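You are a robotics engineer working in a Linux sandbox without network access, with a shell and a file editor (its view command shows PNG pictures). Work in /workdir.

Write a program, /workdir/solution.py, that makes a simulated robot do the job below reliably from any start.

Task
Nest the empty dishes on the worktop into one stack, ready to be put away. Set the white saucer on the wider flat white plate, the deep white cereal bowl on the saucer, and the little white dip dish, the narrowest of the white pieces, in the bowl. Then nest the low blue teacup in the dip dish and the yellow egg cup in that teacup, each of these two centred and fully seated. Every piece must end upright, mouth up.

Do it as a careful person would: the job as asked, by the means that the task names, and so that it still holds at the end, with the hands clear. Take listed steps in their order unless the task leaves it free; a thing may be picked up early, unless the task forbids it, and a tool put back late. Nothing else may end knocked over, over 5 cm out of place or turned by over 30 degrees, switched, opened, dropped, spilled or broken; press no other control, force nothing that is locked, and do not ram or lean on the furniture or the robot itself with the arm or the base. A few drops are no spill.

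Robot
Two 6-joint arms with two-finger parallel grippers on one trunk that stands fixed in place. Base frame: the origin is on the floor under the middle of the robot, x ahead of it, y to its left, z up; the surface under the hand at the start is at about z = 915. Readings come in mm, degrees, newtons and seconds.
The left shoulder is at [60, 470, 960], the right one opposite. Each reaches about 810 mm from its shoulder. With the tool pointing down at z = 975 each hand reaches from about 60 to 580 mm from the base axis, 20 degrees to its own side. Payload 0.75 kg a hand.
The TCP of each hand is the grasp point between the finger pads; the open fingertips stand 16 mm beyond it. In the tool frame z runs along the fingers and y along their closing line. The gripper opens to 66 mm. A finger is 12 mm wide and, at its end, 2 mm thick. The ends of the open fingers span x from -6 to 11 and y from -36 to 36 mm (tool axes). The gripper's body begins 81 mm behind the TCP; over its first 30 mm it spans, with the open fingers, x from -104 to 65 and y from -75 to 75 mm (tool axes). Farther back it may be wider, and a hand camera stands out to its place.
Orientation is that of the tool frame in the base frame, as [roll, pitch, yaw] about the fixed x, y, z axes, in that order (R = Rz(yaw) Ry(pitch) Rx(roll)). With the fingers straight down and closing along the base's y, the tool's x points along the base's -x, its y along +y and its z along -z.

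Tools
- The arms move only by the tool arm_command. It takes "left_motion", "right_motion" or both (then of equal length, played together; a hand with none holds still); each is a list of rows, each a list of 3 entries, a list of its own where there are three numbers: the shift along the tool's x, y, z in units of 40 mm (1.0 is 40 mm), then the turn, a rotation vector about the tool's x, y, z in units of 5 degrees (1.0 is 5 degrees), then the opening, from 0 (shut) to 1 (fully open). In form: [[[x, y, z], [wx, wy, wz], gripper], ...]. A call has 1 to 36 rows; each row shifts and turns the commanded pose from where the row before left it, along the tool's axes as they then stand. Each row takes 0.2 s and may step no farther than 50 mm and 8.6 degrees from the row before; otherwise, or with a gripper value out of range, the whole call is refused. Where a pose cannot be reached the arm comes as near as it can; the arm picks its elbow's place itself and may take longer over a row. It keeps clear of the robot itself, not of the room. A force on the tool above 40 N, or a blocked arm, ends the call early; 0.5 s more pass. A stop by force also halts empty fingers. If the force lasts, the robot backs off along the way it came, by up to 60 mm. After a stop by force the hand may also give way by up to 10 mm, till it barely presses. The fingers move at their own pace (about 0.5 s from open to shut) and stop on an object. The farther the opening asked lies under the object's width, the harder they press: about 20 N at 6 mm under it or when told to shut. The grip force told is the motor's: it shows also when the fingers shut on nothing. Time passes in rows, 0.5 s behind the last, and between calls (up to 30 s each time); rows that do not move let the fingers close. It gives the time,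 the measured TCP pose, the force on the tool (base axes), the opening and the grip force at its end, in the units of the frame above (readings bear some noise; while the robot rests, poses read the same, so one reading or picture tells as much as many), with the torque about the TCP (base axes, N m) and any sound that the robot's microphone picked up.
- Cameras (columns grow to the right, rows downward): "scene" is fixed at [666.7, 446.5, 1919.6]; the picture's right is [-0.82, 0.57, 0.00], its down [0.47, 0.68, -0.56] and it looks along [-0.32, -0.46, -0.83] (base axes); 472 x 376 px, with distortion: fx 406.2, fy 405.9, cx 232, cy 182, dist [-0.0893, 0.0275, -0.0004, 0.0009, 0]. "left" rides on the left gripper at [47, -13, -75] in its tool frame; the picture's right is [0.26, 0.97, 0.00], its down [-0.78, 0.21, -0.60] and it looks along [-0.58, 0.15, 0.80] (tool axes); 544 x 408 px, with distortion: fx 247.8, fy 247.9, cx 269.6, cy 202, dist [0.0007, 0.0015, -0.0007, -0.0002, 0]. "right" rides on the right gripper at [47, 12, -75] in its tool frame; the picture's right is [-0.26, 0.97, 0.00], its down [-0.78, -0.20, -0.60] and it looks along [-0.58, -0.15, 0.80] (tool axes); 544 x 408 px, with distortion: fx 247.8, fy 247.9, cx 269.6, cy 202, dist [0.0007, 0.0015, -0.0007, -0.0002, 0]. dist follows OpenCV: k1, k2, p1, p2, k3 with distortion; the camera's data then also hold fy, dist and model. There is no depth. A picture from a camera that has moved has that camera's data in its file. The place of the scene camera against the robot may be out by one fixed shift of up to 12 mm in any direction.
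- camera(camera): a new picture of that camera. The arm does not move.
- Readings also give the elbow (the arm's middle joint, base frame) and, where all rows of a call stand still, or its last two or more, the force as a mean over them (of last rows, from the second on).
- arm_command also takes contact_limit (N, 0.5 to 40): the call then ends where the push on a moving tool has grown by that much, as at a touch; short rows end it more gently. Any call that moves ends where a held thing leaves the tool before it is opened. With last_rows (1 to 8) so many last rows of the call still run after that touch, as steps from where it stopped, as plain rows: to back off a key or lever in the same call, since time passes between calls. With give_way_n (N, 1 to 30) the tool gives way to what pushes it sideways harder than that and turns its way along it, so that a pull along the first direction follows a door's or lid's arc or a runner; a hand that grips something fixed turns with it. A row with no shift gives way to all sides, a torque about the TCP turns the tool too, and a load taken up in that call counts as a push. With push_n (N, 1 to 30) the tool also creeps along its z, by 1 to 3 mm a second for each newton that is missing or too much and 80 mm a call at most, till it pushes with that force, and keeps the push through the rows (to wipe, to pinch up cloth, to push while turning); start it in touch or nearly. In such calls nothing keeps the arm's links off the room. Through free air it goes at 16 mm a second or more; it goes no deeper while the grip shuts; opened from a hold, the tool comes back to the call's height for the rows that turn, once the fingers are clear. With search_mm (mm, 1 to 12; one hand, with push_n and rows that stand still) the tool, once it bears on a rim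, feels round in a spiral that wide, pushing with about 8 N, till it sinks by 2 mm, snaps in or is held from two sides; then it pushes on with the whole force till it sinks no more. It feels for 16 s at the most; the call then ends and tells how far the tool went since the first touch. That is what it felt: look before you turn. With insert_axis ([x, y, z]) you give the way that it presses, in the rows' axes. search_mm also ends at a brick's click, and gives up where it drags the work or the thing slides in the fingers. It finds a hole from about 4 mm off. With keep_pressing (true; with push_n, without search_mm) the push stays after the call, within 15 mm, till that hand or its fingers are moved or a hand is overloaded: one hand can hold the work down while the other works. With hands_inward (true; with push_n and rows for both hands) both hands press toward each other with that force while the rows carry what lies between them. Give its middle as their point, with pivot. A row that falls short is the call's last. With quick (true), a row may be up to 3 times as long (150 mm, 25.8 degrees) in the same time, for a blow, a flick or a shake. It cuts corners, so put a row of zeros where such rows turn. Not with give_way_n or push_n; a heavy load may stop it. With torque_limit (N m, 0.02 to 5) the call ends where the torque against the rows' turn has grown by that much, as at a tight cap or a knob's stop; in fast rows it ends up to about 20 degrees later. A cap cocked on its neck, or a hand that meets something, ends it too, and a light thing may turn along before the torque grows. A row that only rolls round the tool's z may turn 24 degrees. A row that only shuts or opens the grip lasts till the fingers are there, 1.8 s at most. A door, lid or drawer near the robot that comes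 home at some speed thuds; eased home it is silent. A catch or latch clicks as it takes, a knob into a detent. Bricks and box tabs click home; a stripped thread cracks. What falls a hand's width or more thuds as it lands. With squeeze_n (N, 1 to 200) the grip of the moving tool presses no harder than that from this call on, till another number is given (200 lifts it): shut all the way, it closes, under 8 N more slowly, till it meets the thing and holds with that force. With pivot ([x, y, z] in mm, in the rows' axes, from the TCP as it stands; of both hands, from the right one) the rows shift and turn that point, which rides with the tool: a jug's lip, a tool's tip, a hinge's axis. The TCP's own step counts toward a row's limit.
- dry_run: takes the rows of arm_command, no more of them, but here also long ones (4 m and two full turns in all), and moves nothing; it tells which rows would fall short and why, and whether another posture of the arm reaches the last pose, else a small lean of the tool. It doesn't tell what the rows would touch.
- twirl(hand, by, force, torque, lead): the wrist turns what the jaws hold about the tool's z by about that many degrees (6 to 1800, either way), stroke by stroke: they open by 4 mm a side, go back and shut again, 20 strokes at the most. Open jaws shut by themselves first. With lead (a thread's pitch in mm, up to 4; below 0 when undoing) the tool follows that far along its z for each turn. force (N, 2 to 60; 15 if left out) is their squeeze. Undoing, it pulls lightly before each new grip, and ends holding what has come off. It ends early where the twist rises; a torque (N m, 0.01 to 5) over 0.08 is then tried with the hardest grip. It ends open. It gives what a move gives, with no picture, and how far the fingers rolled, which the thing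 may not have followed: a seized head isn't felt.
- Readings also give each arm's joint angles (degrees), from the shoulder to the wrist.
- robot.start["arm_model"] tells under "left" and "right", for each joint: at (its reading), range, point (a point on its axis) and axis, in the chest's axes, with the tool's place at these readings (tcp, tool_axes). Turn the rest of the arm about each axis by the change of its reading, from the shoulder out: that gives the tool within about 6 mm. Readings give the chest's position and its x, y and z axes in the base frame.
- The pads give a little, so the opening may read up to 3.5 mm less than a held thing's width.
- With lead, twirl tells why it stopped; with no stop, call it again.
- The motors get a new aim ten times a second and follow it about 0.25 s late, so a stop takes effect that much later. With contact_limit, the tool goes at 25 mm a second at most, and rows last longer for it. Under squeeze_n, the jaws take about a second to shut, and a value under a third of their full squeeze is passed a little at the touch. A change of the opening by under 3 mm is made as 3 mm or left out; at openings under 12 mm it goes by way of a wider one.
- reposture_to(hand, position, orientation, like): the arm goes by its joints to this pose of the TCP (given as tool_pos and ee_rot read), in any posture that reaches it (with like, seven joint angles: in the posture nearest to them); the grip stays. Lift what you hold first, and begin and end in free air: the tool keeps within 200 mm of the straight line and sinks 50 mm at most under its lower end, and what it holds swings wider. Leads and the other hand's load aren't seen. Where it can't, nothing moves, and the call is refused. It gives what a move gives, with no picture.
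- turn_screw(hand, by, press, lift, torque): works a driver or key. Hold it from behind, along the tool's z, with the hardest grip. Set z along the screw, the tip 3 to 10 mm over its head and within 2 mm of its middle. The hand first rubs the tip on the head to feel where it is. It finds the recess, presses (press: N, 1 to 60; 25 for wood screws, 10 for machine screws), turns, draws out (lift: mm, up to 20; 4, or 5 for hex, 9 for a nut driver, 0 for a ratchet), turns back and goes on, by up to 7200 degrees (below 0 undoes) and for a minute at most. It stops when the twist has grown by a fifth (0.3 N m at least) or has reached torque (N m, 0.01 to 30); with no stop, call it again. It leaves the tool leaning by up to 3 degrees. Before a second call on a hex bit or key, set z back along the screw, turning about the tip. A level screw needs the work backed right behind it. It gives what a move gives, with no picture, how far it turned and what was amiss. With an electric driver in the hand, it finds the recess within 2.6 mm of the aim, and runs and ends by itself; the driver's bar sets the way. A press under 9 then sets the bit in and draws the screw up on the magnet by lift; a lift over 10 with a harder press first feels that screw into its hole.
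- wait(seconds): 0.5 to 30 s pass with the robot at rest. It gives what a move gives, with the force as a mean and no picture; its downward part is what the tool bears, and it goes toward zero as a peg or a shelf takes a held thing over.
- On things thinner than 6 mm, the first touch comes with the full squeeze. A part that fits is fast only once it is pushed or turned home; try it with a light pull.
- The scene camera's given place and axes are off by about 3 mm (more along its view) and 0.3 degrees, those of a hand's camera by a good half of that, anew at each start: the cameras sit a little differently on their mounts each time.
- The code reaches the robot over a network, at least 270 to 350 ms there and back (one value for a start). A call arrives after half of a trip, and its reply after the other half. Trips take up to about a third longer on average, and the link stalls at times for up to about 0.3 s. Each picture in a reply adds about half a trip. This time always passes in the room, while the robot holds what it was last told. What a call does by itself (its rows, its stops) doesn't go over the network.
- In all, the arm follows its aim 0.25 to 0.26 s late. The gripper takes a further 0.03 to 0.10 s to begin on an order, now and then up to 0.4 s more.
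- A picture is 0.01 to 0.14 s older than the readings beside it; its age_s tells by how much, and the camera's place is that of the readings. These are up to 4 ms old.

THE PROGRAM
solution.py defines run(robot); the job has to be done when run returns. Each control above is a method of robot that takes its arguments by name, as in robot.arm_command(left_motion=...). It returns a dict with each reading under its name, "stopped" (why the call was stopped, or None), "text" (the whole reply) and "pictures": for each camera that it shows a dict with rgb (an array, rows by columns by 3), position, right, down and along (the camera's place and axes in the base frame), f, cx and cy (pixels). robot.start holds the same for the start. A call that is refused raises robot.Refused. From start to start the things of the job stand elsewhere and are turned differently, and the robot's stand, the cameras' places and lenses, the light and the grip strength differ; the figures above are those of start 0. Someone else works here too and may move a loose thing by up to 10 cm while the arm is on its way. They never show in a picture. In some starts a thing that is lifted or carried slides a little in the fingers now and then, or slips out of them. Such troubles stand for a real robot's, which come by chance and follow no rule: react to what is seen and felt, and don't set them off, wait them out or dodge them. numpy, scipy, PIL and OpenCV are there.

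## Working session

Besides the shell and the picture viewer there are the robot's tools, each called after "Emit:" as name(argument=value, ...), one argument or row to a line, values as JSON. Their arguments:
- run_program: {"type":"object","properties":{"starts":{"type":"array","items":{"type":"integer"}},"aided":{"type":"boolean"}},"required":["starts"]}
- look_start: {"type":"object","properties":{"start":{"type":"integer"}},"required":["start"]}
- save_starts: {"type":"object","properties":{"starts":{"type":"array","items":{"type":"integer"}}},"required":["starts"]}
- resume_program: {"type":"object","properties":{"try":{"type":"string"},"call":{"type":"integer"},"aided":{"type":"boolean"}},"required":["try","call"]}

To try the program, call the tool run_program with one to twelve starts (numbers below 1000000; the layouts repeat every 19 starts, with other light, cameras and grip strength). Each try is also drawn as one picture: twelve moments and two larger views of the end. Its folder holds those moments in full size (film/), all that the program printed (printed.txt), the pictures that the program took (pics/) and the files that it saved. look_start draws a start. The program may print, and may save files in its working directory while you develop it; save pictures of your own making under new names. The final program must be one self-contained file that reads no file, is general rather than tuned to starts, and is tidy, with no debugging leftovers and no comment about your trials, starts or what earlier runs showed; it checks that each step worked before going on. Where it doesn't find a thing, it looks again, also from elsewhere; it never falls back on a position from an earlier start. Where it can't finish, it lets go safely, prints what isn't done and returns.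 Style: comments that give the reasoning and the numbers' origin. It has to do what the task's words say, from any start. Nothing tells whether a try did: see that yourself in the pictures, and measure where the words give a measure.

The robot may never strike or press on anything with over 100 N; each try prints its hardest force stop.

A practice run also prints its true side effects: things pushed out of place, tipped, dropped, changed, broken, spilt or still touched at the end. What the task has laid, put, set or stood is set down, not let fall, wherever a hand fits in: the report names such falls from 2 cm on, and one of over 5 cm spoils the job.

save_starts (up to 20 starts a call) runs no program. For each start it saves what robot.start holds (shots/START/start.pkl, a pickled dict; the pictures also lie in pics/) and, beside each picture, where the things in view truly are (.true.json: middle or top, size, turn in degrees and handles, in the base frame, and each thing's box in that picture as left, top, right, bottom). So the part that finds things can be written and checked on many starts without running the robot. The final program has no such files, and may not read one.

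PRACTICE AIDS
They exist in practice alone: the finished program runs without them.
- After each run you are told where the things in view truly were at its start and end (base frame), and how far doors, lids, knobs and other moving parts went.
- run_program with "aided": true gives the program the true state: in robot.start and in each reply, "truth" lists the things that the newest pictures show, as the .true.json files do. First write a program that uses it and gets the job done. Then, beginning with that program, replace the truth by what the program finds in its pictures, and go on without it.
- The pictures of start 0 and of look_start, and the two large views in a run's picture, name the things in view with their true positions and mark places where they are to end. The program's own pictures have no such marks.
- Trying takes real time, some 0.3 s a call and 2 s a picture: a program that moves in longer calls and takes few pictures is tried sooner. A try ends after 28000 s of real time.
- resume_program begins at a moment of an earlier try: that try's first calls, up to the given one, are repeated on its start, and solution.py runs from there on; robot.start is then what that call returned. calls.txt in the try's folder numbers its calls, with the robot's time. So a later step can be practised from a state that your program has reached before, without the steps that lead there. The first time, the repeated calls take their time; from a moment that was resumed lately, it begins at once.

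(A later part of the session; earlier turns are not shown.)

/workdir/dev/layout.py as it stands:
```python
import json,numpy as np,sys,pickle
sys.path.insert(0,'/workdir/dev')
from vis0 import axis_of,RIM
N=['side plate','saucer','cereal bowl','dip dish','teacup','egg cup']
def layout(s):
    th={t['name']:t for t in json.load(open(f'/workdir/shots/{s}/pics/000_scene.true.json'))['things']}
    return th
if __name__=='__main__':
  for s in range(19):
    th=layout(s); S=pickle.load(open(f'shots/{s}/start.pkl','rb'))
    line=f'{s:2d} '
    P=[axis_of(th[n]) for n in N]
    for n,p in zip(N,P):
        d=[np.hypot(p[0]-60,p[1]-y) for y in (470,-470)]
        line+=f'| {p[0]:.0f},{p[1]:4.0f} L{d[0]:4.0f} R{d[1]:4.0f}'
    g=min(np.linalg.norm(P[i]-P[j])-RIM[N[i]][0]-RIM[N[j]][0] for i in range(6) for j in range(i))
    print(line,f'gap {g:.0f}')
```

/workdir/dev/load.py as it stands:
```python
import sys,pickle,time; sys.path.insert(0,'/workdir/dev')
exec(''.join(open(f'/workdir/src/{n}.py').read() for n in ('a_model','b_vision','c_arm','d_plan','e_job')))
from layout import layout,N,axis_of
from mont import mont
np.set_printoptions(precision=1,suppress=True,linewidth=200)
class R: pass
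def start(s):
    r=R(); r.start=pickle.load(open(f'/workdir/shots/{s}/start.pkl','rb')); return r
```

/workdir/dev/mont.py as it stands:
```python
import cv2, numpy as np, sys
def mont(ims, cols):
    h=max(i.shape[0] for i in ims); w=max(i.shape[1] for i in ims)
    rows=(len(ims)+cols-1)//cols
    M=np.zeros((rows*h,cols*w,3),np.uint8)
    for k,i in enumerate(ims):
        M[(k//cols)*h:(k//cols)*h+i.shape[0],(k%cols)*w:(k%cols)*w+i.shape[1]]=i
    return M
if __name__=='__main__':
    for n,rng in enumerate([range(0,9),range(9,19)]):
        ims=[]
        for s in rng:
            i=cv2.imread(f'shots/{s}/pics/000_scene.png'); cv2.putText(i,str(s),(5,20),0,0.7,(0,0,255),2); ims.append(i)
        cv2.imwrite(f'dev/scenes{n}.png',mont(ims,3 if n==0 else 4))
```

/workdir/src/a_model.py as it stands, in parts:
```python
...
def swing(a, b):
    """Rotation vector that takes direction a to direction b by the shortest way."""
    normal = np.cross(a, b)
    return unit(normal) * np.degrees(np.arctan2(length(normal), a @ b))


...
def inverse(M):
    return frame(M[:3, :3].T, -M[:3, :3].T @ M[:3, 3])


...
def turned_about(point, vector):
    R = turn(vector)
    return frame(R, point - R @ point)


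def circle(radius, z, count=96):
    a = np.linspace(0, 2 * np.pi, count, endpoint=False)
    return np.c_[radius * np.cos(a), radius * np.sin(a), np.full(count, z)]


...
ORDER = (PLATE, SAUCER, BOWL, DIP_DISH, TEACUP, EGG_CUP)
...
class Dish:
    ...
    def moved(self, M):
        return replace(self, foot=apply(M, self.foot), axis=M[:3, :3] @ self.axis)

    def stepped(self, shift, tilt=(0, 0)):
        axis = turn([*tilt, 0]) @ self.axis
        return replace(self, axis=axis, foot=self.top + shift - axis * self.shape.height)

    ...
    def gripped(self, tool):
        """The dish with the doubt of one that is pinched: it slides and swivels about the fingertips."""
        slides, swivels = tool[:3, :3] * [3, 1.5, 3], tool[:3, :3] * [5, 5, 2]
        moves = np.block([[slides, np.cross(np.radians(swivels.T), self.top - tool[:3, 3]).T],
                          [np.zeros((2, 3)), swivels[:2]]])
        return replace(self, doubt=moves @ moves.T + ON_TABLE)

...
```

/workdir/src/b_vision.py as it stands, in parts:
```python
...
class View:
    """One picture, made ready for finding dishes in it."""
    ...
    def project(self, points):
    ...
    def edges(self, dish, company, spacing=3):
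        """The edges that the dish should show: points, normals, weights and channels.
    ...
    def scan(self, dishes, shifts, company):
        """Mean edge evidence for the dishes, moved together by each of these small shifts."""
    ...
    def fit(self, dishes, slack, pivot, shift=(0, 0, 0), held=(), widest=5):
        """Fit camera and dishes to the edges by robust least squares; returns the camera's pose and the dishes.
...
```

Emit:
run_program(
  starts=[0],
  aided=true,
)

```text
start 0: the program ran to its end; ended at 760 s after 387 calls; force stops 0; side effects: none; picture: runs/010_start0/film.png
truly, at the start (base frame, mm): saucer middle [435.0, 256.0, 925.0], turned 111.0 degrees; side plate middle [312.0, -138.0, 925.0], turned 7.0 degrees; cereal bowl middle [364.0, -496.0, 949.0], turned -12.0 degrees; dip dish middle [497.0, -333.0, 930.0], turned 86.0 degrees; teacup middle [485.0, 70.0, 946.0], turned -159.0 degrees; egg cup middle [666.0, -251.0, 946.0], turned -85.0 degrees; dish brush middle [530.0, 530.0, 935.0], turned 88.0 degrees
truly, at the end (base frame, mm): saucer middle [439.0, 255.0, 925.0], turned 108.0 degrees; side plate middle [312.0, -138.0, 925.0], turned 7.0 degrees; cereal bowl middle [359.0, -496.0, 949.0], turned -9.0 degrees; dip dish middle [382.0, -339.0, 930.0], turned 84.0 degrees; teacup middle [481.0, 70.0, 946.0], turned -160.0 degrees; egg cup middle [666.0, -251.0, 946.0], turned -85.0 degrees
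truly, parts that move: kettle switch turns from 0 (shut) to 14 (open) degrees: 0 at the start, 0 to 0 on the way, 0 at the end; spray bottle trigger turns from 0 (shut) to 20 (open) degrees: -0 at the start, -0 to -0 on the way, -0 at the end
```

```bash
cd /workdir; cat runs/010_start0/trace.txt | cut -c1-300
```

```text
unseen
dip tip(39.5, 21) l4 p0 s-1 rest[1.3 0.5 2.3] | shut w5.3 t0 [-5 -2  0] | up w3.6 t9 [-6 -3 29] | moved w3.6 t9 [-6 -3 36] | down w4.6 t2 [-5 -2  1] | open w15.5 t0 [-5 -2  0] | out w66.0 t0 [-7 -3  0]
dip tip(38.5, 17) l14 p0 s1 rest[-0.1  0.3 -0.3] | shut w3.6 t1 [ 0 -1  0] | up w3.6 t1 [-1 -2 34] | moved w3.6 t0 [ 0 -2 41] | down w3.6 t1 [-2 -2  0] | open w15.5 t0 [-2 -1  0] | out w65.7 t0 [-2 -1  0]
dip tip(38.5, 17) l4 p0 s1 rest[ 0.1 -0.5 -0.4] | shut w5.6 t0 [ 0 -2  0] | up w3.6 t11 [-1 -3 29] | moved w3.6 t10 [ 0 -4 36] | down w5.0 t1 [ 0 -2  0] | open w15.8 t0 [ 0 -2  0] | out w66.0 t0 [-3 -3  0]
dip tip(38.5, 17) l24 p0 s1 rest[ 0.4 -0.   0.2] | shut w2.3 t12 [-1 -2  4] | up w2.3 t10 [ 0 -2 40] | moved w2.3 t11 [ 1 -3 47] | down w2.3 t10 [-1 -2  5] | open w16.2 t0 [ 1 -1  0] | out w65.7 t0 [-2 -2  0]
dip tip(39.5, 20) l8 p-24 s1 rest[0.9 0.  2.5] | shut w3.3 t1 [-2  5  0] | up w3.3 t4 [-2  5 34] | moved w3.3 t4 [-2  5 40] | down w3.3 t3 [-1  6  1] | open w16.2 t0 [-2  6  0] | out w65.7 t0 [-2  6  0]
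dip tip(0, 12) l0 p0 s1 rest[-0.3 -0.1 -0.1] | shut w52.8 t5 [ 0 -4  1] | up w53.1 t5 [ 0 -5 36] | moved w53.1 t5 [ 1 -6 42] | down w53.1 t5 [-1 -5  3] | open w42.9 t0 [-1 -4 -1] | out w66.0 t0 [-1 -4 -1]
dip tip(0, 13) l0 p-24 s1 rest[ 0.2  0.3 -0.2] | shut w51.2 t0 [ 0 -1  0] | up w53.5 t3 [-1 -2 33] | moved w54.1 t3 [ 1 -2 40] | down w54.5 t2 [0 0 1] | open w44.2 t1 [0 0 1] | out w66.0 t0 [-2 -2  0]
bow tip(70.5, 54) l14 p0 s1 rest[-0.5 -0.5  0.5] | shut w3.6 t1 [-1  1  1] | up w3.0 t6 [-7  1 26] | moved w3.3 t6 [-5  1 34] | down w3.3 t1 [-3  2  1] | open w22.4 t0 [-4  2  0] | out w66.0 t0 [-4  2  0]
bow tip(69.5, 49) l16 p0 s-1 rest[-0.6  0.  -0.6] | shut w9.9 t1 [ 0 -1  0] | up w9.9 t1 [-1 -2 35] | moved w9.9 t1 [ 0 -4 40] | down w9.9 t1 [-1 -1  1] | open w22.1 t0 [-1 -1  0] | out w65.7 t0 [-1 -1  0]
bow tip(67.5, 42) l20 p0 s1 rest[ 0.  -0.5 -0.2] | shut w9.9 t1 [-1  0  1] | up w9.9 t1 [ 0 -3 37] | moved w9.9 t1 [ 2 -3 45] | down w9.9 t1 [-1 -1  2] | open w22.1 t0 [ 0 -1  0] | out w66.0 t0 [ 0 -1  0]
tea tip(40.5, 48) l8 p-12 s-1 rest[ 0.3 -1.2  4.6] | shut w4.3 t1 [-5  1  0] | up w4.0 t0 [-5 -1 41] | moved w3.6 t1 [-5 -3 37] | down w3.6 t1 [-5  0  3] | open w15.8 t0 [-5  0  0] | out w66.0 t0 [-5  0  0]
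tea tip(40, 41) l10 p-12 s-1 rest[-1.3 -0.9  1. ] | shut w4.0 t3 [-1  1  1] | up w4.0 t2 [-4  1 30] | moved w4.0 t2 [-4  1 35] | down w4.0 t2 [-4  2  3] | open w15.8 t0 [-3  1  0] | out w66.0 t0 [-3  1  0]
tea tip(40.5, 46) l8 p-36 s-1 rest[ 0.2 -0.6  2. ] | shut w4.0 t6 [ 3 -3  2] | up w4.0 t6 [ 3 -2 33] | moved w4.0 t6 [ 3 -5 33] | down w4.0 t5 [ 4 -3  7] | open w15.8 t0 [ 4 -1  0] | out w66.0 t0 [ 4 -1  0]
sau tip(66, 21) l52 p0 s-1 rest[ 1.3 -0.3  1.3] | shut w3.3 t1 [1 0 1] | up w1.3 t19 [-4 -3 16] | moved w1.3 t19 [-3 -7 19] | down w3.0 t2 [ 3 -2  1] | open w25.7 t0 [ 2 -2  0] | out w65.3 t0 [ 2 -2  0]
unseen
sau tip(66, 20) l46 p0 s-1 rest[-0.8  0.3 -0.5] | shut w4.3 t2 [3 0 1] | up w1.0 t21 [-6  0 11] | moved w1.0 t24 [-8 -5 12] | down w4.0 t2 [2 1 1] | open w26.1 t0 [2 1 0] | out w66.0 t0 [2 1 0]
```

```bash
cd /workdir/dev; cat > thand.py <<'E'
from load import *
L=[d for d in pickle.load(open('../runs/010_start0/log.pkl','rb')) if d['tag']=='moved' and not d['grip'][5]]
SH={s.name:s for s in ORDER}; ims=[]
for d in L:
    ims.append(cv2.putText(d['pic']['rgb'][:260,:,::-1].copy(),f"{d['name']} {d['side']} {d['grip'][1:4]} t{d['truth'][{'bowl':'cereal bowl'}.get(d['name'],d['name'])]['tilt']}",(5,250),0,0.6,(0,0,255),1))
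cv2.imwrite('v.png',mont(ims,3))
E
python3 thand.py
```

```text
(no output)
```

View /workdir/dev/v.png

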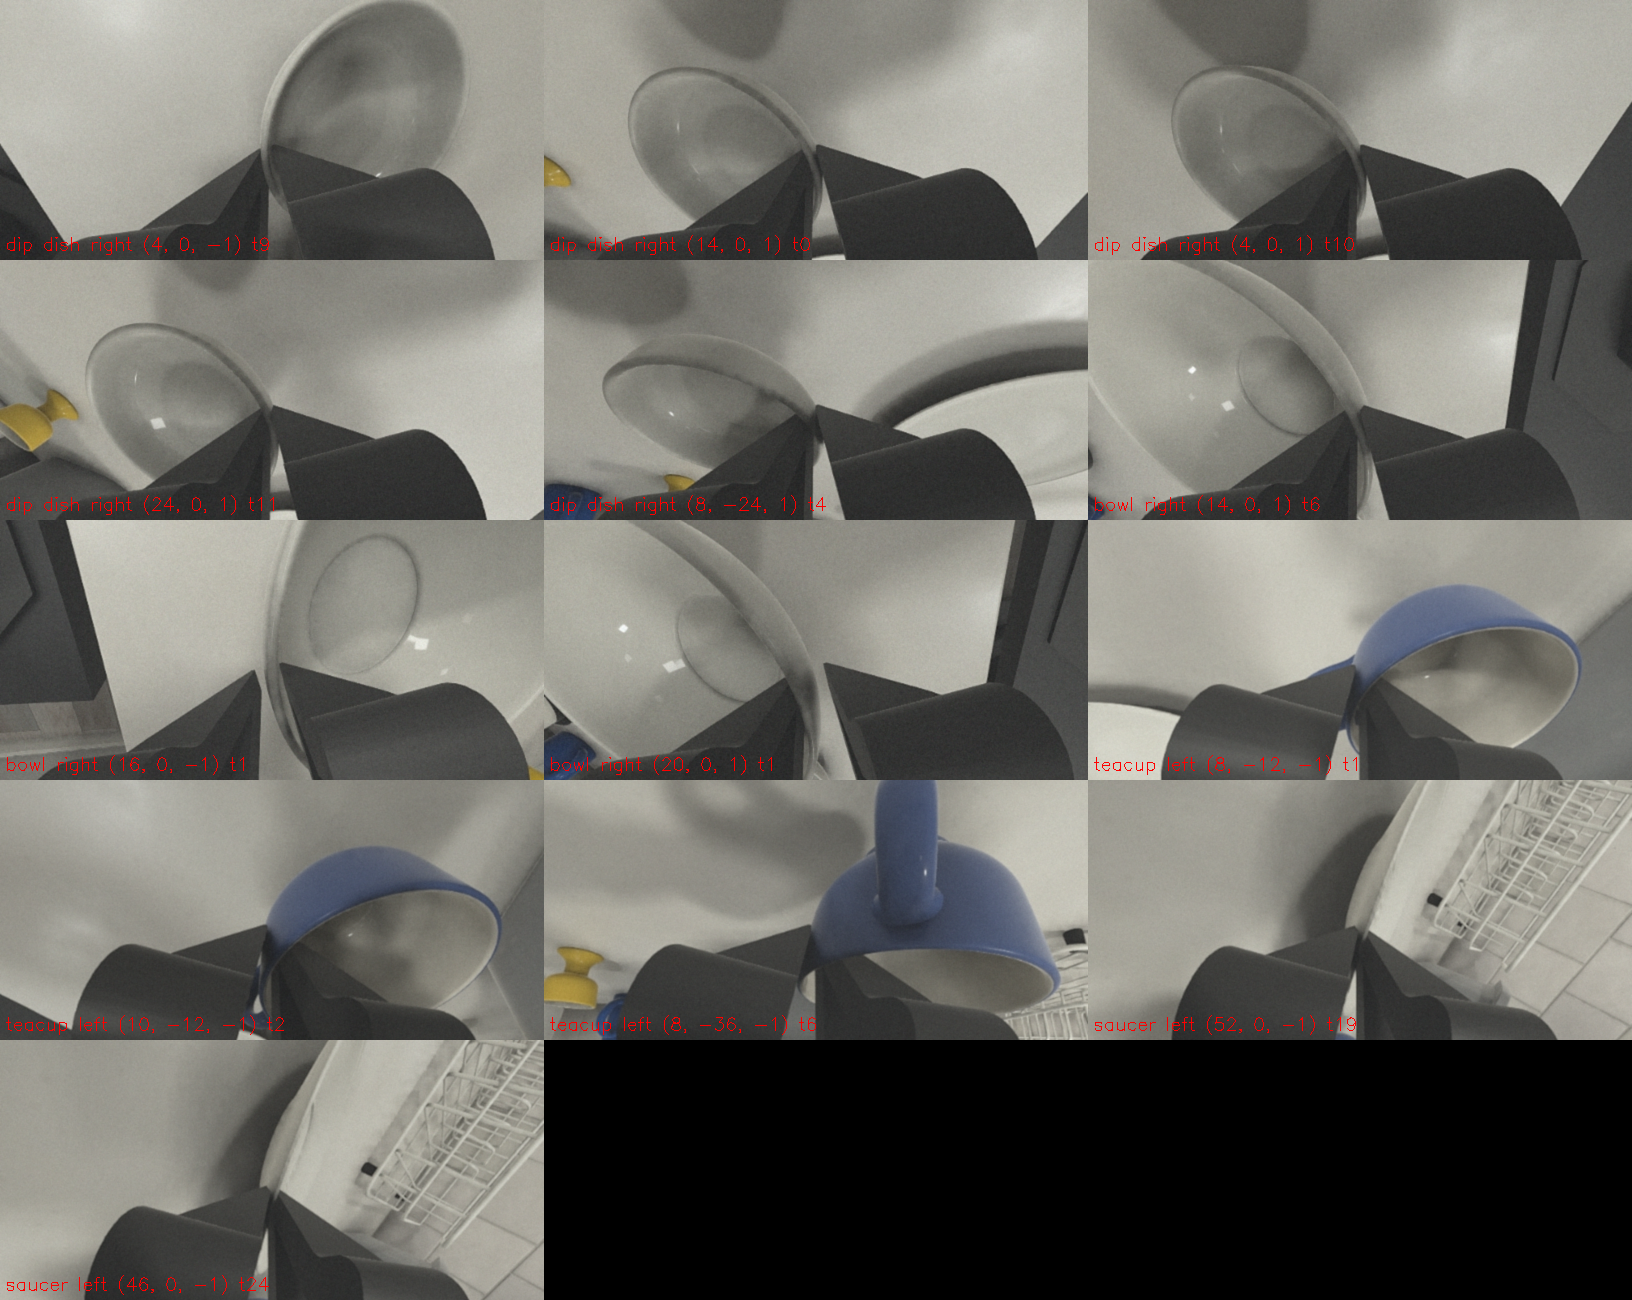

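```bash
cd /workdir/dev; cat > thand.py <<'E'
from load import *
L=[d for d in pickle.load(open('../runs/010_start0/log.pkl','rb')) if d['tag']=='moved' and not d['grip'][5]]
SH={s.name:s for s in ORDER}; ims=[]
TIPS=np.array([0,0,13.])
def shrunk(pic,k):
    p=dict(pic); p['rgb']=cv2.resize(pic['rgb'],None,fx=1/k,fy=1/k,interpolation=cv2.INTER_AREA)
    p['f']=pic['f']/k;p['fy']=pic['fy']/k;p['cx']=(pic['cx']+.5)/k-.5;p['cy']=(pic['cy']+.5)/k-.5
    return p
for d in L:
    line=''
    for k in (1,2):
        v=View(shrunk(d['pic'],k)); v.pose=d['pose']; T=d['tool']; sh=SH[d['name']]; load=Dish(sh,d['load']['foot'],d['load']['axis'])
        t0=time.time(); c=[]
        shifts=np.array([[0,y,z] for y in np.arange(-6,6.1,1.) for z in (-4,-2,0,2,4,6)])@T[:3,:3].T
        for a,b in product(range(-24,25,3),range(-12,13,4)):
            g=load.moved(T@turned_about(TIPS,[a,b,0])); e=v.scan([g],shifts,[]); c.append((e.max(),a,b,g.stepped(shifts[e.argmax()])))
        c.sort(key=lambda x:-x[0])
        fits=[v.fit([],(.1,.1),T[:3,3],held=[x[3].gripped(T)],widest=4)[1][0] for x in c[:4]]
        f=max(fits,key=lambda f:f.score); rel=f.moved(inverse(T))
        line+=f" | k{k} {c[0][0]:.2f} {c[0][1:3]} m{f.match:.2f}/{f.seen:.2f} t{f.tilt:.1f} swing {swing(load.axis,rel.axis)} {time.time()-t0:.1f}s"
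    im=d['pic']['rgb'][:260,:,::-1].copy()
    for u in v.project(v.edges(f,[],4)[0])*2+.5: cv2.circle(im,tuple(np.rint(u).astype(int).tolist()),1,(0,0,255),-1)
    ims.append(im)
    print(d['name'][:3],d['grip'][1:4],'true t',d['truth'][{'bowl':'cereal bowl'}.get(d['name'],d['name'])]['tilt'],line)
cv2.imwrite('v.png',mont(ims,3))
E
python3 thand.py
```

```text
dip (4, 0, -1) true t 9  | k1 0.19 (9, 0) m0.64/0.58 t8.7 swing [ 9.3 -1.6 -0.1] 0.4s | k2 0.25 (6, 0) m0.70/0.57 t6.3 swing [6.  3.1 0.2] 0.3s
dip (14, 0, 1) true t 0  | k1 0.17 (0, 0) m0.49/0.66 t4.7 swing [ 3.9  1.1 -0.3] 0.4s | k2 0.21 (-3, 0) m0.59/0.62 t3.5 swing [ 0.9 -2.9  0.7] 0.3s
dip (4, 0, 1) true t 10  | k1 0.16 (-6, -4) m0.51/0.61 t16.9 swing [-17.7  -1.1   0.1] 0.4s | k2 0.22 (-12, 0) m0.59/0.65 t3.3 swing [-2.9  2.8 -0.2] 0.3s
dip (24, 0, 1) true t 11  | k1 0.18 (9, 4) m0.56/0.66 t8.6 swing [ 7.5 -0.3  0.2] 0.4s | k2 0.20 (6, 0) m0.67/0.63 t11.4 swing [10.1 -2.3  1. ] 0.3s
dip (8, -24, 1) true t 4  | k1 0.15 (-6, 0) m0.42/0.74 t6.4 swing [-5.9 -0.9  2.8] 0.4s | k2 0.24 (-6, 0) m0.57/0.72 t5.1 swing [-4.2 -1.9  2.2] 0.3s
bow (14, 0, 1) true t 6  | k1 0.13 (-6, 0) m0.67/0.47 t4.3 swing [-4.7 -0.1  0. ] 0.6s | k2 0.16 (-6, 0) m0.72/0.43 t4.6 swing [-4.9 -0.6  0.2] 0.4s
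bow (16, 0, -1) true t 1  | k1 0.09 (0, 0) m0.43/0.47 t2.1 swing [0.2 2.4 0.7] 0.6s | k2 0.09 (0, 0) m0.48/0.39 t1.1 swing [ 1.5 -0.4 -0.1] 0.5s
bow (20, 0, 1) true t 1  | k1 0.11 (3, 4) m0.51/0.46 t3.5 swing [ 2.7  0.1 -0. ] 0.5s | k2 0.13 (3, 4) m0.63/0.40 t8.1 swing [ 1.9 -7.3  2.7] 0.4s
tea (8, -12, -1) true t 1  | k1 0.19 (0, 4) m0.42/0.75 t4.4 swing [-0.3  4.1  0.7] 0.4s | k2 0.24 (0, 4) m0.77/0.72 t0.9 swing [0.3 0.5 0. ] 0.3s
tea (10, -12, -1) true t 2  | k1 0.18 (0, 0) m0.42/0.65 t1.1 swing [-1.  -1.1  0. ] 0.4s | k2 0.27 (0, 0) m0.78/0.62 t1.0 swing [ 0.2 -0.9 -0.2] 0.3s
tea (8, -36, -1) true t 6  | k1 0.11 (-6, 8) m0.28/0.78 t7.1 swing [-2.4  5.3  2.7] 0.4s | k2 0.16 (-6, 8) m0.44/0.72 t6.3 swing [-4.7  0.7  3.5] 0.4s
sau (52, 0, -1) true t 19  | k1 0.14 (6, -8) m0.39/0.61 t23.4 swing [-23.    3.6   4.6] 0.4s | k2 0.16 (6, -4) m0.45/0.64 t4.4 swing [2.9 2.2 2.9] 0.4s
sau (46, 0, -1) true t 24  | k1 0.14 (3, 4) m0.37/0.64 t8.8 swing [-8.9  1.9  2. ] 0.4s | k2 0.15 (9, 12) m0.44/0.59 t11.8 swing [9.3 4.8 5. ] 0.4s
```

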